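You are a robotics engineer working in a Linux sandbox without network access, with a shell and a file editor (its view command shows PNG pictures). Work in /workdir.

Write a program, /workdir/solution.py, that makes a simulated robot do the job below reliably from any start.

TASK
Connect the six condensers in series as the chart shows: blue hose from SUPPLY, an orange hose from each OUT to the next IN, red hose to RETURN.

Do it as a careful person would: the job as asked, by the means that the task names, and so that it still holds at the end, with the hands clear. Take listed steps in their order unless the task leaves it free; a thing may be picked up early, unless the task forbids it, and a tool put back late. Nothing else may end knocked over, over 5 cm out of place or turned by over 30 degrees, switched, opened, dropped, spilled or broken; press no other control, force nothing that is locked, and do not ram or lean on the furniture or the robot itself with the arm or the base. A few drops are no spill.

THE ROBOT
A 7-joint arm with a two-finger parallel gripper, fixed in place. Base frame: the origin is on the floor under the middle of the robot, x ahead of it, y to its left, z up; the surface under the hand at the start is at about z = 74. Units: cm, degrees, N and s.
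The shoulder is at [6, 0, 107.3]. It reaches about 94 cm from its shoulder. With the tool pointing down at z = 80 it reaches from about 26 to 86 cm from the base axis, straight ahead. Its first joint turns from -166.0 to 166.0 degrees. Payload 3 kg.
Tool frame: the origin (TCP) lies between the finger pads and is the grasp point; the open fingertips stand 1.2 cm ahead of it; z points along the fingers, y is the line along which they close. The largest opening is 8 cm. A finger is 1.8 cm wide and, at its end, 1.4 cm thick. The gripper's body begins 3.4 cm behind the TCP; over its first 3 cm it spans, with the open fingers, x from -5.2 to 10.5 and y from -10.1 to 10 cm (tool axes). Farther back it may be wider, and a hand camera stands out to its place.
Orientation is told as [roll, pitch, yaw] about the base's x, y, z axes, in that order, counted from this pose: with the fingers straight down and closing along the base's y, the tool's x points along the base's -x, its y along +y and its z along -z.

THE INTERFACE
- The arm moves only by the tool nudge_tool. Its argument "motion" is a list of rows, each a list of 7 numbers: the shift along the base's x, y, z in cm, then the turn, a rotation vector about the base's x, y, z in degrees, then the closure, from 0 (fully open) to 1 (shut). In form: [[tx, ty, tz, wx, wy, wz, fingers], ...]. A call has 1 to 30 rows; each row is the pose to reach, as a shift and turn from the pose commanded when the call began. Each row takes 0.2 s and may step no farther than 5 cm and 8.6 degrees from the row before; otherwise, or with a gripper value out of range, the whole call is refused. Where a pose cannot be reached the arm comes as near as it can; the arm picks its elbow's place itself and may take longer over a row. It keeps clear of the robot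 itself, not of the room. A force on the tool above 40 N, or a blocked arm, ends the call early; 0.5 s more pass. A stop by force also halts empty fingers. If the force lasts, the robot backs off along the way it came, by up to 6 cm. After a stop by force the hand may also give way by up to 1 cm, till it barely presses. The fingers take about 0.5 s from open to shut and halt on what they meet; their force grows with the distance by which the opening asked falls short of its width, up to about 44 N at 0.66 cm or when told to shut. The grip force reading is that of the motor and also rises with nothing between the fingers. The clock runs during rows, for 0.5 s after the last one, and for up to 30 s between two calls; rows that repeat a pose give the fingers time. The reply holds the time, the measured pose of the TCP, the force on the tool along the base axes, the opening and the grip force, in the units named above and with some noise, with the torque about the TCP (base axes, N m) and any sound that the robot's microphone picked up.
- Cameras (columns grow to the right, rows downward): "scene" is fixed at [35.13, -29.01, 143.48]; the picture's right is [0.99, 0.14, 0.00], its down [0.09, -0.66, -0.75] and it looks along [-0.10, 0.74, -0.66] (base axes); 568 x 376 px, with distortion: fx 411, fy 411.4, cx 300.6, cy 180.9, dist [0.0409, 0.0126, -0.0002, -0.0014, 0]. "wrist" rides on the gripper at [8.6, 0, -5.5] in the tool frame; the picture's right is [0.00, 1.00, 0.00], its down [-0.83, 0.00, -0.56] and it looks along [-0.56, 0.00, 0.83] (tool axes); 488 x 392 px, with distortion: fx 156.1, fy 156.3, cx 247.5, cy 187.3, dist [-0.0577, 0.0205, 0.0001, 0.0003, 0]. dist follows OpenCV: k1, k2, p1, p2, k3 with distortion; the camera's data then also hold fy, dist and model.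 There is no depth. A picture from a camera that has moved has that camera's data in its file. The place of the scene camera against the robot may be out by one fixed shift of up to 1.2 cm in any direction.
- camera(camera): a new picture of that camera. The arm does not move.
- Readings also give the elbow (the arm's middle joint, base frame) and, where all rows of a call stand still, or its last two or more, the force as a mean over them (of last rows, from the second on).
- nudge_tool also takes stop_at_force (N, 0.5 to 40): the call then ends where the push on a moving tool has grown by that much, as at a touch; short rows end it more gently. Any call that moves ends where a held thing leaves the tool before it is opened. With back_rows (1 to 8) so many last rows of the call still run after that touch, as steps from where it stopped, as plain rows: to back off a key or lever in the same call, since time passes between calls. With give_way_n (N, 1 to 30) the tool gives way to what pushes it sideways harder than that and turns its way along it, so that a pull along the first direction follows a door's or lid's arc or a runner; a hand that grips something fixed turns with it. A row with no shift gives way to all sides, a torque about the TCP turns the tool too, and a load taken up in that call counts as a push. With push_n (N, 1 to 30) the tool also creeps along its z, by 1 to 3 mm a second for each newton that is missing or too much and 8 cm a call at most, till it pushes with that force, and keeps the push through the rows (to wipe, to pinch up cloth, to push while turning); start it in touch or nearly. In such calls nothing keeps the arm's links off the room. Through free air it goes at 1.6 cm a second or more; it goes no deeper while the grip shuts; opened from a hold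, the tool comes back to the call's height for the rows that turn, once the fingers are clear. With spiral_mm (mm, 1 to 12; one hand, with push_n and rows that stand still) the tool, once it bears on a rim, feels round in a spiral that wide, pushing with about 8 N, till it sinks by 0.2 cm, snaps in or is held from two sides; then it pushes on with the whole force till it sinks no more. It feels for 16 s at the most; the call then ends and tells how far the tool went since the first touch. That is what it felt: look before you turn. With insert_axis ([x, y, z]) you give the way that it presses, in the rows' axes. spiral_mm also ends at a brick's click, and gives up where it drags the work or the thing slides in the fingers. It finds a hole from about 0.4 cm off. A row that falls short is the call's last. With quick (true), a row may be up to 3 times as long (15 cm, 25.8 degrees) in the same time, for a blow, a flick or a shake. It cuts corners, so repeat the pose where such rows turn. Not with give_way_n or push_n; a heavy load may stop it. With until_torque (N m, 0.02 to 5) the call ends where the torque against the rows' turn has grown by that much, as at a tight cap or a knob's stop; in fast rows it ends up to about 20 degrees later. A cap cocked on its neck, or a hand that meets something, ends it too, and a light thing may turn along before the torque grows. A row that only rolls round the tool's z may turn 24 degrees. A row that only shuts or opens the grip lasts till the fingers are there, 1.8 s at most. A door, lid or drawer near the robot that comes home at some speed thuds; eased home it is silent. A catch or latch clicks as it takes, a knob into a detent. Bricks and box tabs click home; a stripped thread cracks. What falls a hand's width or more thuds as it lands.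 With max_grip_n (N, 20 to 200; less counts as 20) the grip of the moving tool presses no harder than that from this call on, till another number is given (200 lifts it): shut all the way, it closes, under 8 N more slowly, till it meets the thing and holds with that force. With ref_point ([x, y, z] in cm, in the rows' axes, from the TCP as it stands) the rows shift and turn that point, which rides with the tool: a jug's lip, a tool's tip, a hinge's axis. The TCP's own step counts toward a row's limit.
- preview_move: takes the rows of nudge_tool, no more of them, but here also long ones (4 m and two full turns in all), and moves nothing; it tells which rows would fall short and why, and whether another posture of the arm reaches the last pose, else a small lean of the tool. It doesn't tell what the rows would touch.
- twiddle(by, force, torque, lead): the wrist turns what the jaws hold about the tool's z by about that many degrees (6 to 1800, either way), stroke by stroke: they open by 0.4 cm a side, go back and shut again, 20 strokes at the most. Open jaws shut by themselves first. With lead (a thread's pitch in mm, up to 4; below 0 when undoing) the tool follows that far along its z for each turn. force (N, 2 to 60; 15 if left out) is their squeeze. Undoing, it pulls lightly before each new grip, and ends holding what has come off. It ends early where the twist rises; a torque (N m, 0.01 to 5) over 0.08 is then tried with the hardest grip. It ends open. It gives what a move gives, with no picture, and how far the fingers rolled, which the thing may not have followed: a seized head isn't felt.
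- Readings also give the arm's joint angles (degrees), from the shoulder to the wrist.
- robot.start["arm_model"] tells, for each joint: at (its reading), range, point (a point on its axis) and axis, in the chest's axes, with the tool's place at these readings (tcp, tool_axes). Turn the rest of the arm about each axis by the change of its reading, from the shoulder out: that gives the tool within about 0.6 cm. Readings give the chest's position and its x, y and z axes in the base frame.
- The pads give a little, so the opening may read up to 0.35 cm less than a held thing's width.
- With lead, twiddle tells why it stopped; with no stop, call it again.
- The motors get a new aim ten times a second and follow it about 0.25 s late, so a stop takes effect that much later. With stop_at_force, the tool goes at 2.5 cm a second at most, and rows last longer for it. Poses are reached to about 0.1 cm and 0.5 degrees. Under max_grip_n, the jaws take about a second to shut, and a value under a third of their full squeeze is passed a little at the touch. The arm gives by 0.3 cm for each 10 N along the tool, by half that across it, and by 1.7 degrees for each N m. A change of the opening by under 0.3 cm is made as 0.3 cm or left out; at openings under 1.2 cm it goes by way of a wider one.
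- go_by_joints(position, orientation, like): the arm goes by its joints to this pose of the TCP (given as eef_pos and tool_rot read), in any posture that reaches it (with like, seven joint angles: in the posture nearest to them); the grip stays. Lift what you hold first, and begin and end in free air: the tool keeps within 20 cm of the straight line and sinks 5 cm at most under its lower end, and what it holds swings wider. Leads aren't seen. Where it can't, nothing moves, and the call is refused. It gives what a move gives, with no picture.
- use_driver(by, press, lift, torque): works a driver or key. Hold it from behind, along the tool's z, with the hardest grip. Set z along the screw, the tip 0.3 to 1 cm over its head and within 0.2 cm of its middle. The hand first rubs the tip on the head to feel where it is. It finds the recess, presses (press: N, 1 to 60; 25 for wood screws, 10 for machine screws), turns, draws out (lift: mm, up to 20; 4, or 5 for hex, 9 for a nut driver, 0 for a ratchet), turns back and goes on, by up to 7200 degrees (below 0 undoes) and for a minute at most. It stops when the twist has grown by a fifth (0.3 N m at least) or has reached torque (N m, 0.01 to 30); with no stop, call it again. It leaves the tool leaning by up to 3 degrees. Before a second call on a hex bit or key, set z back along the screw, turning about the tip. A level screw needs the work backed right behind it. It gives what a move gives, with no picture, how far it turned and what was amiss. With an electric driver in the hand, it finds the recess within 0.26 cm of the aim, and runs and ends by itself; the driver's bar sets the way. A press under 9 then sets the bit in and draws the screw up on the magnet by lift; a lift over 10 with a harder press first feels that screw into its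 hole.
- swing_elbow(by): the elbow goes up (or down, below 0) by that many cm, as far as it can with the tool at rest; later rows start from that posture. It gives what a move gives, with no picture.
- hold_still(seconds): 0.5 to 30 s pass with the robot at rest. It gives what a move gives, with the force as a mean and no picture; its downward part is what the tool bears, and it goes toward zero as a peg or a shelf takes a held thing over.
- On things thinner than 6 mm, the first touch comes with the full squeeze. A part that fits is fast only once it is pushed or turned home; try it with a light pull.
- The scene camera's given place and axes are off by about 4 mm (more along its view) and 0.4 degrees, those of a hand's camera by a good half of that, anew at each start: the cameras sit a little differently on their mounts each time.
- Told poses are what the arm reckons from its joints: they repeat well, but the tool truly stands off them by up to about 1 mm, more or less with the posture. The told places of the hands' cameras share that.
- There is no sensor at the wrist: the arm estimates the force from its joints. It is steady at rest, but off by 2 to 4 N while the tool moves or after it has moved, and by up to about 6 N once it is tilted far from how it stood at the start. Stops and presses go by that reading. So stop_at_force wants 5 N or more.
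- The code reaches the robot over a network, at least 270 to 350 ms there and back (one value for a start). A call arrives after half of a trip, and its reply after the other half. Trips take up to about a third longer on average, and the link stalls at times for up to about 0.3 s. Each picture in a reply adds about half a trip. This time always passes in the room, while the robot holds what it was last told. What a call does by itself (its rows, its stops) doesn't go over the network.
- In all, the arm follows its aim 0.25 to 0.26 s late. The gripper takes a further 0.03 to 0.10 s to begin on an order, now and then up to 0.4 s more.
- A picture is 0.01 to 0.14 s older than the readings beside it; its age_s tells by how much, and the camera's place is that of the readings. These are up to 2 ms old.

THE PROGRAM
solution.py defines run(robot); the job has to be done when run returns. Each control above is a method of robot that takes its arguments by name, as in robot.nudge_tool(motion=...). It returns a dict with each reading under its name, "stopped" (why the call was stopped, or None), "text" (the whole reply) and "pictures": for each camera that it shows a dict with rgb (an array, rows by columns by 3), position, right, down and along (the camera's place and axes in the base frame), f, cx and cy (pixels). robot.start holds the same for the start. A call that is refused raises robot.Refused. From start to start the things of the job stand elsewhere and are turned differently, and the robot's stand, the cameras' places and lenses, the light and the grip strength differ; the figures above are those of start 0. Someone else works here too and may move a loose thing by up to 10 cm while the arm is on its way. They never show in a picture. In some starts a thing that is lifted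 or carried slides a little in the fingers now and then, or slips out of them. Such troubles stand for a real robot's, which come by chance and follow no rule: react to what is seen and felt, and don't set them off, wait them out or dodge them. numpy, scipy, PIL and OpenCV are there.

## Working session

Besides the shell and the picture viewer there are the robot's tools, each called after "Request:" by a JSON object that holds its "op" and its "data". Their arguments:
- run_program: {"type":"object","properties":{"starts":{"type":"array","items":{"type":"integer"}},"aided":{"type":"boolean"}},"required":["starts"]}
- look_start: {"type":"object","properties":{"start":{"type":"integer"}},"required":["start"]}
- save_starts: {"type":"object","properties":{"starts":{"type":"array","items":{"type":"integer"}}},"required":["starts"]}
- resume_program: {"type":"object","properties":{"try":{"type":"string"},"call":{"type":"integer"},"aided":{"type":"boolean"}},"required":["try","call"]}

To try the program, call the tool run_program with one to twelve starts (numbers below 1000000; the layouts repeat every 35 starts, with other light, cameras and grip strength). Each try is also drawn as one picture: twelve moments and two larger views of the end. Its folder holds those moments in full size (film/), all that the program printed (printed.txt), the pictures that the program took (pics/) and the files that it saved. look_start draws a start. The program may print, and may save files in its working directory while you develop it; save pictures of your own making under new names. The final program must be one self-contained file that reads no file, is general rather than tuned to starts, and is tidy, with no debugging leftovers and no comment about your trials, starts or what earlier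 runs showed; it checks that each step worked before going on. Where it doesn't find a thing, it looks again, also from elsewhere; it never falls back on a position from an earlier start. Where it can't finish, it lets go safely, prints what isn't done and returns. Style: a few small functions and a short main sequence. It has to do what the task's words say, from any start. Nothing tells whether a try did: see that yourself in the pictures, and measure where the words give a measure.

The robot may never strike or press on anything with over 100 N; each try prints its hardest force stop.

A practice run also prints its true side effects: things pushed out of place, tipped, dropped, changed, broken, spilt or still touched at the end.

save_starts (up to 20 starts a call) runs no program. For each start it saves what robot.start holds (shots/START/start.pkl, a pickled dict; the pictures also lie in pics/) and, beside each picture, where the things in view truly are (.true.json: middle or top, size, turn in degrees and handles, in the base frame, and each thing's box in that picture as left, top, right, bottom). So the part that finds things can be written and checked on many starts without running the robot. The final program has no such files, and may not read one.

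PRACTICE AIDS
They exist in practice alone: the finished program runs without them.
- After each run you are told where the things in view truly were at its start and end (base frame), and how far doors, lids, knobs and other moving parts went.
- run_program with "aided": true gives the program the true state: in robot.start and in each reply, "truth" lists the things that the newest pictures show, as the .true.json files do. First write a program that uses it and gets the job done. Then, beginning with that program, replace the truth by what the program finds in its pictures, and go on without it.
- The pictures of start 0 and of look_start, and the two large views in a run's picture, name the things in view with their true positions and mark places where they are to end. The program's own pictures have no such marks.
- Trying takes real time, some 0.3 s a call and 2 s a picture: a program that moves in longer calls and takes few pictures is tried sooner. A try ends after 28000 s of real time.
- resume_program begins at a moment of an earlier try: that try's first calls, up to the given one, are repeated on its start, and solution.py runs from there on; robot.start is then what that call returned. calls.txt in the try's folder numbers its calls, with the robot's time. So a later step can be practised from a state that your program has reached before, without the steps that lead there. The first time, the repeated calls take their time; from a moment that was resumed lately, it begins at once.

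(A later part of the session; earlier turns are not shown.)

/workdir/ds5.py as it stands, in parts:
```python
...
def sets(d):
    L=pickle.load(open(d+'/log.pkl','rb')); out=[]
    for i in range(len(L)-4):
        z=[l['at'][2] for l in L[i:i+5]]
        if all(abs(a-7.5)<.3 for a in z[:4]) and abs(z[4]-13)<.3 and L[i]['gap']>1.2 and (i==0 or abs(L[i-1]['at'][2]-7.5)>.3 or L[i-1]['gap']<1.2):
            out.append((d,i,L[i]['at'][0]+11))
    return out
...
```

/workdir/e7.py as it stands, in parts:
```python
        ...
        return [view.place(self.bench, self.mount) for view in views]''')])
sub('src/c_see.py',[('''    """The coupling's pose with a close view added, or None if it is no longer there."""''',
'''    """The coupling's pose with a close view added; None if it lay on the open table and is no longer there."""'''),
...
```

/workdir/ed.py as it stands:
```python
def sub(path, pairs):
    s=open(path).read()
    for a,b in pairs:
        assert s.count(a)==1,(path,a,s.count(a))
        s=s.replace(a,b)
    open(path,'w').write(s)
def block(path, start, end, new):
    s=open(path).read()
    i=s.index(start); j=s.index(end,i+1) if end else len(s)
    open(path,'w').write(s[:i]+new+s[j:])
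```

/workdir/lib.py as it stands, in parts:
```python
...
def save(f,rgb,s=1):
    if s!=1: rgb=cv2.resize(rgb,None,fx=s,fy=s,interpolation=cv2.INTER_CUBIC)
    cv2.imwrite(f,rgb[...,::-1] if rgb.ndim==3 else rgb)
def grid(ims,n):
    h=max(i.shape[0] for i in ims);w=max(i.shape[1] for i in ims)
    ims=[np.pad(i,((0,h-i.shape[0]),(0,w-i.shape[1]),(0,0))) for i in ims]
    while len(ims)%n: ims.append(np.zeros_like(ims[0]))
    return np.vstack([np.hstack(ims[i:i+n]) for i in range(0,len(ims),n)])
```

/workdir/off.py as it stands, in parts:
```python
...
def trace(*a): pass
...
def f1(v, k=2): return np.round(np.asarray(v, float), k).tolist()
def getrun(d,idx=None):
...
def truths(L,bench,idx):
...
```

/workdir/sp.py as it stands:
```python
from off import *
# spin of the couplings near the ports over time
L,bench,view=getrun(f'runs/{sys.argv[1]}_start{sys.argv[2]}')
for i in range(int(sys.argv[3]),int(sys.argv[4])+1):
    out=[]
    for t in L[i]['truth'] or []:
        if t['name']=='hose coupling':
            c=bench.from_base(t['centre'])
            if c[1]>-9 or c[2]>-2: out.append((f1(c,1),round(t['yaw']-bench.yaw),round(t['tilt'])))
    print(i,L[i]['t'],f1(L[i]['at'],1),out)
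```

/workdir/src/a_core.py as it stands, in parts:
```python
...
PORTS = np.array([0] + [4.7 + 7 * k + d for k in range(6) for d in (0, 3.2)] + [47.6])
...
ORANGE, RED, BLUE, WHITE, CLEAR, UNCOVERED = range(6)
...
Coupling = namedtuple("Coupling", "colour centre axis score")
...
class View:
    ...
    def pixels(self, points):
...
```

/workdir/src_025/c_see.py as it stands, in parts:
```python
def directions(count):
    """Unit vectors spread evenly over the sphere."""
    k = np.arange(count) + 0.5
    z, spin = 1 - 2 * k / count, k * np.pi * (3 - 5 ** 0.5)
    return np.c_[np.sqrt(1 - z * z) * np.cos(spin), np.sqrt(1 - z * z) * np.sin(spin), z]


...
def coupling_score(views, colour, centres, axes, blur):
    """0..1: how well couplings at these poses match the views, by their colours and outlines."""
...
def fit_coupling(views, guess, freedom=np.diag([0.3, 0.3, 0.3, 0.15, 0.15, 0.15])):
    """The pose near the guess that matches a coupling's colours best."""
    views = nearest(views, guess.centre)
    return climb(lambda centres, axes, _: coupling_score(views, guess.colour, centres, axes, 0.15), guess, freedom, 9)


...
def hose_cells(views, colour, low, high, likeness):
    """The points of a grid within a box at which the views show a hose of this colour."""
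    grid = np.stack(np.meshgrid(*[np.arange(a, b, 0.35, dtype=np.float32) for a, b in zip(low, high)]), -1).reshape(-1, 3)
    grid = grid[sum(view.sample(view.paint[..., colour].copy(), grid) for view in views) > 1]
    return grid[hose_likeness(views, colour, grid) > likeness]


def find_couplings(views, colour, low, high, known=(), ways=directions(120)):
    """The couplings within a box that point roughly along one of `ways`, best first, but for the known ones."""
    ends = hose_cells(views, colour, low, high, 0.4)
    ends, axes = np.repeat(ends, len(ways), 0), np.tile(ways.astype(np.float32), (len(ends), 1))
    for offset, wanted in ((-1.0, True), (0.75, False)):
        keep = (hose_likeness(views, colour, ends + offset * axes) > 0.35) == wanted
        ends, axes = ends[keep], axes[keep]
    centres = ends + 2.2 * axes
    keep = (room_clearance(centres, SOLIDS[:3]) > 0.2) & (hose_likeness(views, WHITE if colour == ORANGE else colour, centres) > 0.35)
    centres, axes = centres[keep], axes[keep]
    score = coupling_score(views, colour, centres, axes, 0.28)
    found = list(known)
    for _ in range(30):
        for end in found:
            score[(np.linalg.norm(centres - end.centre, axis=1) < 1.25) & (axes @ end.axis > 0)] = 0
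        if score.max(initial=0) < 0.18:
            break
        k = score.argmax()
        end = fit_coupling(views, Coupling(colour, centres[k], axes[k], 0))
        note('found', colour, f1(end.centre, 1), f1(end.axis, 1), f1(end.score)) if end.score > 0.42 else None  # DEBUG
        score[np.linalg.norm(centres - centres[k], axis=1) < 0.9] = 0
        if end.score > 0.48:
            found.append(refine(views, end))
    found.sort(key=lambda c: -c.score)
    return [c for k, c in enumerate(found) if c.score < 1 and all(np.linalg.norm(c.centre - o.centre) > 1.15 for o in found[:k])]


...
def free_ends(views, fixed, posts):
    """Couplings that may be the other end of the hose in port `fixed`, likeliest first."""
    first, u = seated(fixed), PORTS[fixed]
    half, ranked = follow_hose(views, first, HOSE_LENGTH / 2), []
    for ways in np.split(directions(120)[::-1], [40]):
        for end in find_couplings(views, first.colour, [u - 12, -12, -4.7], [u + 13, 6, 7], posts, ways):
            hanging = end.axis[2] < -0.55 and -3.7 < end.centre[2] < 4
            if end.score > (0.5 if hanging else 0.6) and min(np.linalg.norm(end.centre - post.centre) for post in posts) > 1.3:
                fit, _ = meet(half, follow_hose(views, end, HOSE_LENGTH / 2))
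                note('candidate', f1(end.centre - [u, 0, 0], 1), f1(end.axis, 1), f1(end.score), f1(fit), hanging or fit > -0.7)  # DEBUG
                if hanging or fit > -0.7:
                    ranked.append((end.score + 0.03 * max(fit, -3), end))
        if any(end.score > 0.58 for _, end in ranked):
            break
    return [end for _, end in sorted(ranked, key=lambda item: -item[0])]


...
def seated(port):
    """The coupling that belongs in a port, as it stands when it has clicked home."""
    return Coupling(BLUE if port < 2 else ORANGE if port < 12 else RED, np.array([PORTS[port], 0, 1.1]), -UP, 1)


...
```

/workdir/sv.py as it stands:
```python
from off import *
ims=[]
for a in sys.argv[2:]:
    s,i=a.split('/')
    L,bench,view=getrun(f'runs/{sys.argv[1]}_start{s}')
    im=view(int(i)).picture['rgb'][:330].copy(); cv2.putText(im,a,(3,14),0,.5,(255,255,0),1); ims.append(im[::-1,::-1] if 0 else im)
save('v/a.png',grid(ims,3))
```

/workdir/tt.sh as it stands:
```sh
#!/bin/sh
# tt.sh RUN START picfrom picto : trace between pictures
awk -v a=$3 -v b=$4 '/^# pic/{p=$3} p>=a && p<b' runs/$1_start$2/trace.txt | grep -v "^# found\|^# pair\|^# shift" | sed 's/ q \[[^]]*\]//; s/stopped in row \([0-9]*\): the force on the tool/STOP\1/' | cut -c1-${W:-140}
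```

View /workdir/v/a.png

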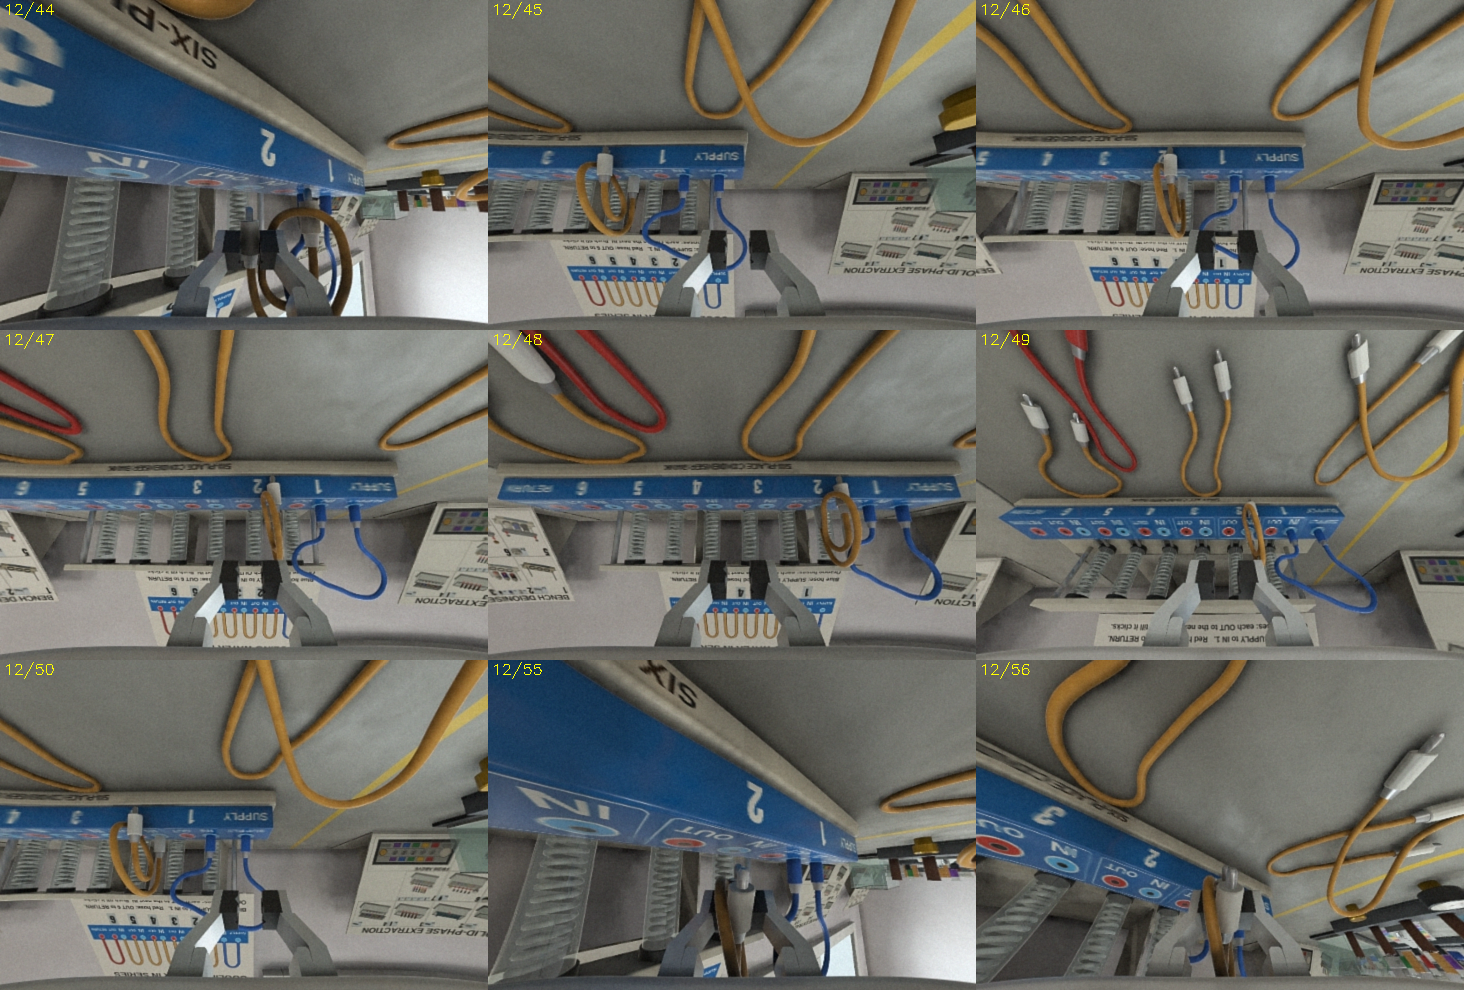

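```bash
cd /workdir && python3 - <<'E'
from ed import *
sub('src/c_see.py',[('''def find_couplings(views, colour, low, high, known=(), ways=directions(120)):
    """The couplings within a box that point roughly along one of `ways`, best first, but for the known ones."""
    ends = hose_cells(views, colour, low, high, 0.4)
''','''def find_couplings(views, colour, low, high, known=(), ways=directions(120), plain=True):
    """The couplings within a box that point along one of `ways`, but for the known ones; if `plain`, where a hose plainly ends."""
    ends = hose_cells(views, colour, low, high, 0.4 if plain else 0.25)
'''),
("in ((-1.0, True), (0.75, False)):","in ((-1.0, True), (0.75, False)) if plain else ():"),
('''    for ways in np.split(directions(120)[::-1], [40]):
        for end in find_couplings(views, first.colour, [u - 12, -12, -4.7], [u + 13, 6, 7], posts, ways):
''','''    downward, others = np.split(directions(120)[::-1], [40])
    for ways, plain in ((downward, True), (downward, False), (others, True)):
        for end in find_couplings(views, first.colour, [u - 12, -12, -4.7], [u + 13, 6, 7], posts, ways, plain):
''')])
E
cat > t26.py <<'E'
from off import *
import re
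for s in map(int,sys.argv[2:]):
    d=f'runs/{sys.argv[1]}_start{s}'
    L,bench,view=getrun(d)
    port=None; sets=[]; last=None
    for l in open(d+'/trace.txt'):
        m=re.match(r'# EV p(\d+)',l)
        if m: port=int(m[1])
        if l.startswith('# pic'): last=int(l.split()[2])
        if l.startswith('# shift') and port is not None and abs(L[last]['at'][1]+10.5)<.4 and abs(L[last]['at'][2]-13)<.4 and abs(L[last-5]['at'][2]-7.5)>.4: sets.append((last-4,port))
    for lo,port in sets:
        views=[view(k) for k in range(lo,lo+5)]; u=PORTS[port]
        posts=[seated(k) for k in list(range(port&~1))+[port]]
        T=[t for t in truths(L,bench,range(lo,lo+5)) if abs(t[1][0]-u)<12 and t[1][2]>-3.8 and min(np.linalg.norm(t[1]-p.centre) for p in posts)>.8]
        out=[]
        for plain in (True,False):
            t=time.time()
            E=[e for e in find_couplings(views,seated(port).colour,[u-12,-12,-4.7],[u+13,6,7],posts,directions(120)[::-1][:40],plain) if e.axis[2]<-.55 and -3.7<e.centre[2]<4 and e.score>.5 and min(np.linalg.norm(e.centre-p.centre) for p in posts)>1.3]
            out.append(([(f1(min([np.linalg.norm(e.centre-t_[1]) for t_ in T]+[9]),1),f1(e.score)) for e in E[:3]],round(time.time()-t)))
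        print(s,lo,port,[f1(t[1]-[u,0,0],1) for t in T],out,flush=True)
E
(python3 t26.py 025 0 12 13 10 20 > p1.out &  python3 t26.py 025 1 4 11 22 55 > p2.out; wait); cat p1.out p2.out
```

```text
0 22 0 [[5.3, -4.5, -3.1]] [([(0.2, 0.81)], 6), ([(0.2, 0.81)], 6)]
0 39 2 [[3.3, -4.2, -2.4]] [([(0.3, 0.9)], 4), ([(0.3, 0.9)], 6)]
0 69 5 [[0.1, -4.8, -2.4]] [([], 5), ([(0.2, 0.83)], 9)]
0 74 5 [[0.1, -4.8, -2.4]] [([], 4), ([(0.2, 0.83)], 10)]
0 79 5 [[-0.7, -4.9, -2.4]] [([], 5), ([(0.2, 0.8)], 12)]
0 93 5 [[0.0, -4.7, -2.4]] [([], 4), ([(0.3, 0.81)], 12)]
0 98 5 [[0.0, -4.7, -2.4]] [([], 6), ([(0.2, 0.82)], 15)]
0 104 5 [[-1.2, -4.3, -2.2]] [([(0.2, 0.9)], 6), ([(0.2, 0.9)], 11)]
12 22 0 [[1.2, -4.2, -2.9]] [([(0.4, 0.8)], 6), ([(0.4, 0.8)], 7)]
12 45 3 [] [([], 5), ([], 8)]
12 50 3 [] [([], 5), ([], 8)]
12 58 3 [] [([], 1), ([], 4)]
12 72 3 [[-2.0, -4.3, -2.5]] [([(0.3, 0.91)], 4), ([(0.3, 0.91)], 8)]
12 89 5 [[-2.7, -4.3, -3.0]] [([(0.3, 0.88)], 7), ([(0.3, 0.88)], 9)]
13 22 1 [[-0.6, -4.4, -3.1]] [([(0.2, 0.82)], 7), ([(0.2, 0.82)], 7)]
13 45 3 [[-1.5, -3.6, 0.9]] [([(0.2, 0.54)], 6), ([(0.2, 0.55)], 11)]
13 54 3 [[-1.8, -4.2, -0.4]] [([(0.2, 0.52)], 5), ([(0.2, 0.57)], 9)]
13 59 3 [[-1.8, -4.2, -0.4]] [([(0.2, 0.52)], 4), ([(0.2, 0.56)], 9)]
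13 64 3 [[-1.4, -4.0, -0.4]] [([(0.3, 0.61)], 5), ([(0.3, 0.61)], 10)]
13 70 3 [[-1.2, -3.9, -0.6]] [([(0.2, 0.64)], 5), ([(0.2, 0.64)], 10)]
10 34 0 [[3.6, -4.6, -3.1], [-7.8, -18.1, -3.5]] [([(0.3, 0.76)], 6), ([(0.3, 0.76)], 6)]
10 52 3 [[-1.8, -4.4, -2.0]] [([(0.3, 0.58)], 5), ([(0.3, 0.58)], 7)]
10 76 4 [[4.4, -4.3, -1.9]] [([(0.3, 0.87)], 6), ([(0.3, 0.87)], 14)]
20 47 0 [[3.9, -4.4, -3.0]] [([(0.3, 0.8)], 5), ([(0.3, 0.8)], 5)]
20 91 3 [[0.7, -4.8, 0.3]] [([(0.2, 0.78)], 4), ([(0.2, 0.78)], 9)]
20 113 5 [[-0.5, -4.4, -3.0]] [([(0.2, 0.91)], 5), ([(0.2, 0.91)], 13)]
1 22 0 [[0.8, -4.7, -3.1]] [([(0.3, 0.78)], 5), ([(0.3, 0.78)], 6)]
1 39 2 [[3.0, -4.5, -0.8]] [([(0.2, 0.82)], 4), ([(0.2, 0.82)], 7)]
1 55 4 [[3.8, -3.6, 1.0]] [([(0.2, 0.74)], 4), ([(0.2, 0.74)], 10)]
1 61 4 [[3.0, -4.3, -0.7]] [([(0.2, 0.8)], 6), ([(0.2, 0.8)], 10)]
1 120 6 [[3.6, 0.3, 0.8]] [([], 7), ([], 15)]
4 22 0 [[4.4, -4.1, -1.8], [3.6, -16.0, -3.4]] [([(0.2, 0.72)], 6), ([(0.2, 0.72)], 7)]
4 46 2 [[-4.3, -16.0, -3.4], [3.8, -4.6, -2.6]] [([(0.2, 0.85)], 5), ([(0.2, 0.85)], 8)]
4 70 4 [[-11.3, -16.0, -3.4], [4.0, -0.8, 1.9]] [([(0.2, 0.67)], 7), ([(0.2, 0.67)], 13)]
4 98 6 [[5.8, -4.4, -3.0]] [([(0.2, 0.83)], 7), ([(0.2, 0.83)], 19)]
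11 16 0 [[3.7, -4.3, -2.0]] [([(0.3, 0.79)], 7), ([(0.3, 0.79)], 6)]
11 45 3 [[2.3, -4.0, 0.3]] [([(0.3, 0.81)], 5), ([(0.3, 0.81)], 11)]
11 61 5 [[-0.6, -4.4, -2.8]] [([(0.3, 0.91)], 7), ([(0.3, 0.91)], 17)]
11 68 5 [[-0.1, -4.5, -2.9]] [([(0.3, 0.9)], 5), ([(0.3, 0.9)], 19)]
11 76 5 [[-0.2, -4.4, -2.6]] [([(0.3, 0.91)], 6), ([(0.3, 0.91)], 17)]
11 92 4 [[4.0, -3.2, 1.1]] [([(0.3, 0.78)], 7), ([(0.3, 0.78)], 21)]
22 22 0 [[4.1, -4.3, -1.9]] [([(0.3, 0.8)], 7), ([(0.3, 0.8)], 7)]
22 88 3 [[9.5, -21.9, -3.0], [1.2, -4.3, -1.8]] [([(0.1, 0.83)], 5), ([(0.1, 0.83)], 11)]
55 28 0 [[4.2, -4.5, -3.0]] [([(0.2, 0.8)], 6), ([(0.2, 0.8)], 7)]
55 61 3 [[-0.7, -4.0, 0.3]] [([(0.2, 0.8)], 6), ([(0.2, 0.8)], 9)]
55 83 5 [[-0.4, -4.4, -2.9]] [([(0.2, 0.9)], 5), ([(0.2, 0.9)], 16)]
55 100 6 [[2.9, -4.3, -2.1]] [([(0.1, 0.87)], 7), ([(0.1, 0.87)], 18)]
```

```bash
cd /workdir && cat > t27.py <<'E'
from off import *
L,bench,view=getrun('runs/025_start12')
for lo in (45,50):
    views=[view(k) for k in range(lo,lo+5)]
    G=np.array(list(product(np.arange(9,14,.3),np.arange(-6,-2,.3),np.arange(-2.5,2,.3))))
    best=[]
    for ax in directions(120)[::-1][:12]:
        s=coupling_score(views,ORANGE,G,np.tile(ax,(len(G),1)),.25); best.append((s.max(),G[s.argmax()],ax))
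    best.sort(key=lambda b:-b[0])
    e=fit_coupling(views,Coupling(ORANGE,best[0][1],best[0][2],0)); print(f1(e.centre),f1(e.axis),e.score)
    print([f1(coupling_score([v],ORANGE,e.centre[None],e.axis[None],.15)) for v in views])
    ims=[]
    for v in views:
        p=v.pixels(e.centre[None])[0].astype(int)
        im=cv2.resize(v.picture['rgb'][p[1]-30:p[1]+50,p[0]-40:p[0]+40].copy(),None,fx=3.5,fy=3.5,interpolation=cv2.INTER_CUBIC)
        for s in (-2.3,-1.1,1.1,2): cv2.circle(im,tuple(((v.pixels((e.centre+s*e.axis)[None])[0]-p+[40,30]+.5)*3.5).astype(int).tolist()),2,(0,255,0),-1)
        ims.append(im)
save('v/a.png',grid(ims,5))
E
python3 t27.py;  W=150 ./tt.sh 025 13 49 90 | grep -v "^t .*g 1.[23].* 0  $" | grep -v "^t.*e 0.[0-2].*F .-\?[0-4], -\?[0-4], -\?[0-4]. g .*[0-9]  $"
```

```text
[11.62, -4.94, 0.12] [0.06, -0.02, -1.0] 0.49657467189037596
[[0.7], [0.68], [0.43], [0.25], [0.23]]
[11.64, -4.93, 0.08] [0.06, 0.0, -1.0] 0.4687384544534135
[[0.7], [0.67], [0.33], [0.25], [0.2]]
# pic 49 wall 1197
# candidate [-1.4, -3.8, 1.1] [-0.1, 0.0, -1.0] 0.54 -0.62 True
# grasp (0.0, [10.3, -4.08, 1.72], [0.01, 0.71, -0.7], [0.03, 1.0, 0.02], 2.6, False)
# pic 50 wall 1230
# close [10.3, -3.78, 1.07] [-0.05, 0.02, -1.0] -> [10.28, -3.78, 1.09] [-0.04, 0.02, -1.0] [10.2, -3.69, 0.86] 0.44
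# held [0.3, -0.0, 0.68] [0.69, 0.0, 0.72]
# pic 51 wall 1268
# in hand [0.3, -0.0, 0.68] [0.69, 0.0, 0.72] -> [0.19, -0.12, 0.65] 44.39 1.1
t 532.8 [7.76, -0.34, 3.16] e 0.06 0.2 F [5, -1, 2] g 1.18 41  
t 535.9 [7.78, -0.41, 2.33] e 0.33 0.3 F [4, 0, 7] g 1.18 41  
# poke [0.0, 0.0, 0.0] [-0.0, -0.05, -0.28]
t 538.4 [7.71, -0.29, 2.16] e 0.86 0.6 F [5, 1, 18] g 1.18 41  
t 540.7 [7.71, -0.27, 2.11] e 1.36 1.0 F [6, 0, 28] g 1.18 41  
t 542.5 [7.73, -0.22, 2.19] e 0.23 0.3 F [4, 1, 5] g 1.18 41  
# EV regrip
t 546.5 [7.88, -0.62, 2.06] e 0.34 0.6 F [3, 1, 2] g 1.68 0  
t 552.1 [7.87, -0.67, 2.09] e 1.09 0.6 F [7, -2, 26] g 1.2 41  
t 554.0 [7.87, -0.67, 2.09] e 1.44 0.8 F [8, -3, 33] g 1.2 40  
t 555.7 [7.88, -0.84, 2.03] e 1.53 1.0 F [9, -4, 36] g 1.2 41  
t 557.0 [7.86, -0.79, 2.03] e 0.16 0.2 F [5, -1, 6] g 1.2 41  STOP1 passed its limit at 41 N (the readings are from after the stop); the commanded pos
# EV regrip
t 567.2 [7.75, -0.7, 2.19] e 0.88 0.6 F [5, -5, 20] g 1.27 37  
t 569.1 [7.77, -0.7, 2.11] e 1.15 0.9 F [7, -6, 26] g 1.27 38  
t 570.9 [7.77, -0.89, 2.04] e 1.24 1.0 F [7, -5, 28] g 1.27 37  
t 572.9 [7.77, -0.67, 2.02] e 1.23 1.2 F [8, -9, 28] g 1.27 37  
t 575.1 [7.79, -0.78, 1.87] e 1.27 1.0 F [7, -4, 29] g 1.27 37  
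t 576.7 [7.74, -0.76, 1.91] e 0.20 0.4 F [2, -2, 5] g 1.26 37  
t 578.4 [7.98, -0.69, 3.42] e 0.38 0.2 F [3, 0, -2] g 1.25 36  
# pic 52 wall 1443
# pic 53 wall 1462
# in hand [0.13, -0.0, 1.06] [0.74, 0.0, 0.67] -> [-0.12, -0.1, 0.79] 48.98 2.04
t 594.2 [7.77, -0.82, 2.2] e 0.38 0.6 F [6, -4, 6] g 1.25 36  
# poke [0.0, 0.0, 0.0] [-0.03, -0.1, -0.23]
t 596.7 [7.74, -0.83, 2.14] e 1.02 1.0 F [8, -6, 21] g 1.25 36  
t 602.9 [7.77, -1.04, 2.2] e 0.57 0.7 F [2, -1, 10] g 1.25 36  
# poke [0.0, -0.3, 0.0] [-0.02, -0.32, -0.03]
t 609.2 [7.74, -0.41, 2.38] e 0.75 0.8 F [4, -1, 17] g 1.25 36  
# poke [0.0, 0.3, 0.0] [-0.06, 0.31, 0.15]
t 615.8 [7.89, -0.71, 2.34] e 0.53 0.5 F [4, 0, 12] g 1.23 36  
# poke [0.15, 0.0, 0.0] [0.09, 0.01, -0.07]
t 622.2 [7.81, -0.13, 2.35] e 0.58 0.2 F [5, -4, 13] g 1.23 36  
# poke [0.0, 0.6, 0.0] [0.02, 0.6, -0.02]
t 628.9 [7.79, -1.3, 2.36] e 0.58 0.8 F [5, 0, 12] g 1.23 35  
# poke [0.0, -0.6, 0.0] [-0.01, -0.58, -0.02]
t 636.0 [7.8, 0.12, 2.34] e 0.55 0.5 F [3, -3, 13] g 1.23 35  
# poke [0.0, 0.9, 0.0] [0.0, 0.84, -0.05]
t 642.1 [7.72, 0.43, 2.34] e 0.58 0.5 F [6, -4, 12] g 1.23 36  
# poke [0.0, 1.2, 0.0] [-0.08, 1.16, -0.03]
t 649.3 [7.74, -1.6, 2.35] e 0.58 0.7 F [6, -1, 12] g 1.23 36  
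# poke [0.0, -0.9, 0.0] [-0.06, -0.87, -0.02]
t 655.8 [7.45, -0.78, 2.38] e 0.61 0.4 F [2, 0, 12] g 1.23 36  
# poke [-0.3, 0.0, 0.0] [-0.35, -0.06, 0.0]
# pic 54 wall 1758
# pic 55 wall 1761
# pic 56 wall 1766
# pic 57 wall 1769
# pic 58 wall 1774
# candidate [-1.7, -4.3, -0.3] [-0.1, 0.3, -0.9] 0.52 -0.49 True
# grasp (0.77, [9.98, -4.71, 0.25], [0.19, 0.75, -0.63], [0.4, 0.86, 0.31], 2.6, False)
t 703.1 [7.17, -10.98, -0.52] e 1.42 0.3 F [3, 1, 2] g 2.62 0  STOP5 passed its limit at 40 N (the readings are from after the stop); the commanded po
t 706.3 [6.04, -13.62, -0.87] e 5.20 2.1 F [9, 9, 19] g 2.62 0  
# pic 59 wall 1817
# pic 60 wall 1820
# pic 61 wall 1823
# pic 62 wall 1827
# pic 63 wall 1831
# candidate [-1.6, -4.3, -0.3] [-0.1, 0.3, -0.9] 0.52 -0.5 True
# grasp (0.93, [10.17, -4.74, 0.26], [-0.21, 0.76, -0.62], [-0.34, 0.88, 0.33], 2.6, False)
t 734.9 [12.61, -11.12, -0.42] e 1.65 0.3 F [1, 2, -1] g 2.62 0  STOP5 passed its limit at 40 N (the readings are from after the stop); the commanded 
t 738.6 [14.02, -14.78, -0.93] e 4.22 3.1 F [2, 2, -1] g 2.62 0  STOP6 passed its limit at 43 N (the readings are from after the stop); the commanded 
# EV unplug
t 742.6 [11.62, -5.3, 2.04] e 3.23 0.5 F [2, -6, 4] g 2.63 0  STOP3 changed by as much as was asked; the commanded pose now lies on the row's line, as
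t 747.4 [11.72, -13.12, 1.86] e 0.38 0.1 F [2, 2, 0] g 3.63 0  
# pic 64 wall 1884
# pic 65 wall 1887
# pic 66 wall 1890
# pic 67 wall 1894
# pic 68 wall 1897
# candidate [-1.3, -4.2, -0.2] [0.0, 0.1, -1.0] 0.61 -0.45 True
# grasp (0.42, [10.87, -5.02, 0.33], [-0.36, 0.69, -0.64], [-0.53, 0.84, 0.11], 2.6, True)
# pic 69 wall 1919
# close [10.42, -4.19, -0.22] [0.04, 0.14, -0.99] -> [10.46, -4.22, -0.18] [0.02, 0.14, -0.99] [10.41, -3.99, -0.31] 0.71
t 783.2 [11.25, -5.56, 0.38] e 1.11 0.1 F [4, 1, 0] g 2.63 0  STOP3 changed by as much as was asked; the commanded pose now lies on the row's line, as
# touch -0.6
# EV unplug
t 795.0 [11.41, -4.58, 2.11] e 2.54 1.0 F [3, 0, 0] g 2.63 0  STOP3 changed by as much as was asked; the commanded pose now lies on the row's line, as
# pic 70 wall 1961
# pic 71 wall 1964
# pic 72 wall 1967
# pic 73 wall 1970
# pic 74 wall 1974
# candidate [-1.1, -4.1, -0.5] [0.1, 0.1, -1.0] 0.64 -0.57 True
# grasp (0.21, [10.65, -5.05, 0.05], [-0.02, 0.74, -0.67], [-0.06, 1.0, 0.07], 2.6, True)
# pic 75 wall 2000
# close [10.62, -4.13, -0.54] [0.1, 0.07, -0.99] -> [10.62, -4.16, -0.52] [0.08, 0.08, -0.99] [10.65, -3.92, -0.6] 0.75
# held [0.17, -0.0, 0.86] [0.7, -0.0, 0.71]
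# pic 76 wall 2047
# in hand [0.17, -0.0, 0.86] [0.7, -0.0, 0.71] -> [0.39, -0.15, 1.05] 44.65 1.1
t 849.2 [7.78, -0.46, 2.83] e 0.40 0.2 F [2, -2, 9] g 1.18 40  
# poke [0.0, 0.0, 0.0] [0.04, 0.05, -0.2]
t 851.7 [7.76, -0.45, 2.55] e 0.82 0.5 F [3, 0, 18] g 1.18 41  
t 854.1 [7.77, -0.46, 2.1] e 0.92 0.5 F [4, -2, 19] g 1.18 41 snap 
t 858.8 [7.88, -2.92, 2.21] e 0.33 0.4 F [1, 1, -1] g 1.97 0  
# LINK 4
# pic 77 wall 2123
# pic 78 wall 2127
# pic 79 wall 2131
# pic 80 wall 2134
# pic 81 wall 2138
# pic 82 wall 2142
# choices [(14.62, False, [44.0, -19.0, -4.0]), (13.37, True, [44.0, -19.0, -4.0]), (13.0, True, [40.0, -17.0, -4.0]), (12.69, False, [-2.0, -20.0, -4
# grasp (0.22, [9.9, -21.09, -3.2], [-0.01, -0.69, -0.73], [-0.0, -0.02, -1.0], 2.6, True)
# pic 83 wall 2191
# close [9.9, -21.76, -4.08] [-0.01, -1.0, 0.02] -> [9.92, -21.76, -4.14] [-0.01, -1.0, -0.01] [9.91, -21.8, -3.84] 0.86
t 921.9 [9.9, -21.13, -3.36] e 0.38 0.1 F [-1, -2, 0] g 2.58 0  STOP11 changed by as much as was asked; the commanded pose now lies on the row's line,
# touch 0.12
# held [-0.11, -0.0, 1.08] [0.74, -0.0, 0.67]
# pic 84 wall 2204
# in hand [-0.11, -0.0, 1.08] [0.74, -0.0, 0.67] -> [-0.2, -0.11, 1.09] 48.19 1.03
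# EV out2.6/48
# EV p4
# pic 85 wall 2239
# in hand [-0.2, -0.11, 1.09] [0.75, -0.0, 0.67] -> [-0.36, -0.12, 0.99] 48.67 1.1
t 946.9 [14.56, -0.92, 2.29] e 0.51 0.6 F [4, 0, 12] g 1.15 41  
# poke [0.0, 0.0, 0.0] [-0.04, 0.06, -0.09]
t 953.2 [14.5, -1.32, 2.49] e 0.77 0.7 F [5, -1, 15] g 1.15 41  
# poke [-0.05, -0.3, 0.0] [-0.1, -0.34, 0.17]
t 959.7 [14.59, -0.72, 2.36] e 0.45 0.3 F [6, -3, 11] g 1.15 41  
# poke [0.05, 0.3, 0.0] [-0.01, 0.26, -0.16]
t 965.9 [14.64, -0.87, 2.28] e 0.52 0.3 F [2, 4, 9] g 1.16 41  
# poke [0.15, -0.03, 0.0] [0.04, 0.11, -0.11]
t 972.2 [14.68, -0.45, 2.45] e 0.74 0.7 F [4, -1, 18] g 1.16 42  
# poke [0.1, 0.59, 0.0] [0.08, 0.53, 0.14]
t 976.1 [14.49, -1.55, 3.04] e 0.06 0.2 F [5, 0, 0] g 1.16 41  
t 979.1 [14.52, -1.61, 2.41] e 0.53 0.5 F [6, -1, 12] g 1.16 41  
# poke [-0.1, -0.59, 0.0] [-0.08, -0.63, -0.07]
t 986.2 [14.7, -0.18, 2.42] e 0.59 0.7 F [4, -2, 12] g 1.16 41  
# poke [0.16, 0.89, 0.0] [0.1, 0.8, -0.02]
t 992.4 [14.73, 0.19, 2.43] e 0.59 0.4 F [5, -4, 12] g 1.16 41  
# poke [0.21, 1.18, 0.0] [0.13, 1.17, -0.02]
t 999.8 [14.48, -1.86, 2.4] e 0.54 0.2 F [4, 0, 11] g 1.16 41  
# poke [-0.16, -0.89, 0.0] [-0.12, -0.88, -0.06]
t 1006.5 [14.22, -0.94, 2.42] e 0.60 0.8 F [4, -1, 16] g 1.15 41  
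# poke [-0.3, 0.05, 0.0] [-0.38, 0.04, -0.01]
# pic 86 wall 2514
```

View /workdir/v/a.png

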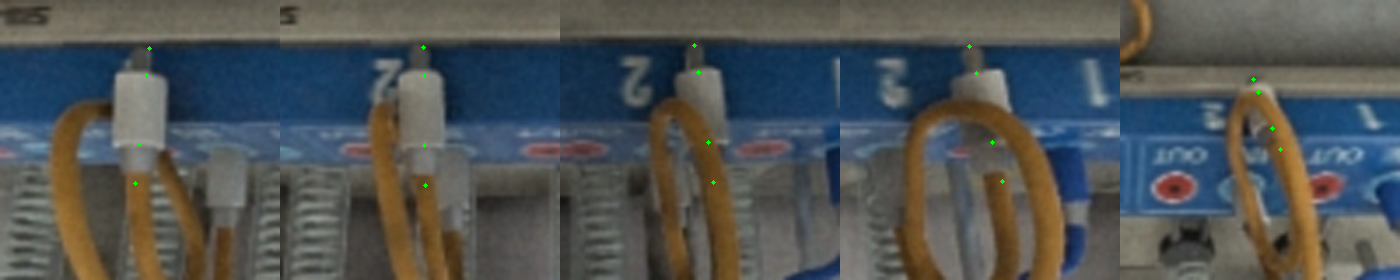

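```bash
cd /workdir && python3 sv.py 025 13/45 13/47 13/50 13/51 13/52 13/53 13/85 13/86 13/82; python3 sp.py 025 13 84 87; python3 sp.py 025 13 50 54
```

```text
84 926.1 [9.9, -21.1, -3.3] [([-0.1, 0.2, 0.9], 0, 1), ([4.5, 0.2, 0.9], 0, 1), ([7.8, 0.1, 1.0], 53, 3), ([11.6, 0.3, 1.1], 58, 7)]
85 940.4 [14.7, -0.9, 3.8] [([-0.1, 0.2, 0.9], 0, 1), ([4.5, 0.2, 0.9], 0, 1), ([14.9, 0.0, 3.1], -10, 1), ([13.2, -1.9, 1.0], 19, 60), ([7.8, 0.1, 1.0], 53, 3), ([11.6, 0.3, 1.1], 58, 7)]
86 1013.2 [16.7, -8.4, 4.0] [([-0.1, 0.2, 0.9], 1, 1), ([4.5, 0.2, 0.9], 1, 1), ([16.9, -7.9, 3.0], -9, 38), ([17.4, -4.3, -2.9], -3, 32), ([7.8, 0.1, 1.0], 51, 3), ([11.6, 0.3, 1.1], 55, 6)]
50 515.5 [10.3, -7.0, 1.7] [([-0.2, 0.1, 0.9], 0, 0), ([4.5, 0.2, 0.9], -3, 0), ([10.2, -3.6, 0.9], 75, 4), ([11.4, 0.2, 1.0], 80, 3)]
51 529.2 [7.8, -0.3, 4.7] [([-0.2, 0.1, 0.9], 0, 0), ([4.5, 0.2, 0.9], -2, 1), ([7.8, 0.6, 4.0], 56, 19), ([11.5, 0.2, 1.0], 81, 4)]
52 582.0 [9.7, -7.9, 4.2] [([-0.1, 0.2, 0.9], 0, 1), ([4.5, 0.2, 0.9], -1, 1), ([9.7, -7.9, 3.4], 33, 22), ([11.5, -0.1, 1.0], 75, 6)]
53 587.4 [7.9, -0.8, 4.8] [([-0.1, 0.2, 0.9], 0, 1), ([4.5, 0.2, 0.9], -1, 1), ([8.0, -0.4, 4.2], 35, 14), ([11.6, 0.2, 1.0], 73, 2)]
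54 675.3 [-1.2, -10.5, 7.6] [([-0.1, 0.2, 0.9], 0, 1), ([4.5, 0.2, 0.9], 0, 1), ([9.9, -4.2, -0.4], 64, 19), ([11.5, 0.1, 1.0], 67, 4)]Traceback (most recent call last):
  File "/workdir/sp.py", line 6, in <module>
    for t in L[i]['truth'] or []:
             ~^^^
IndexError: list index out of range
```

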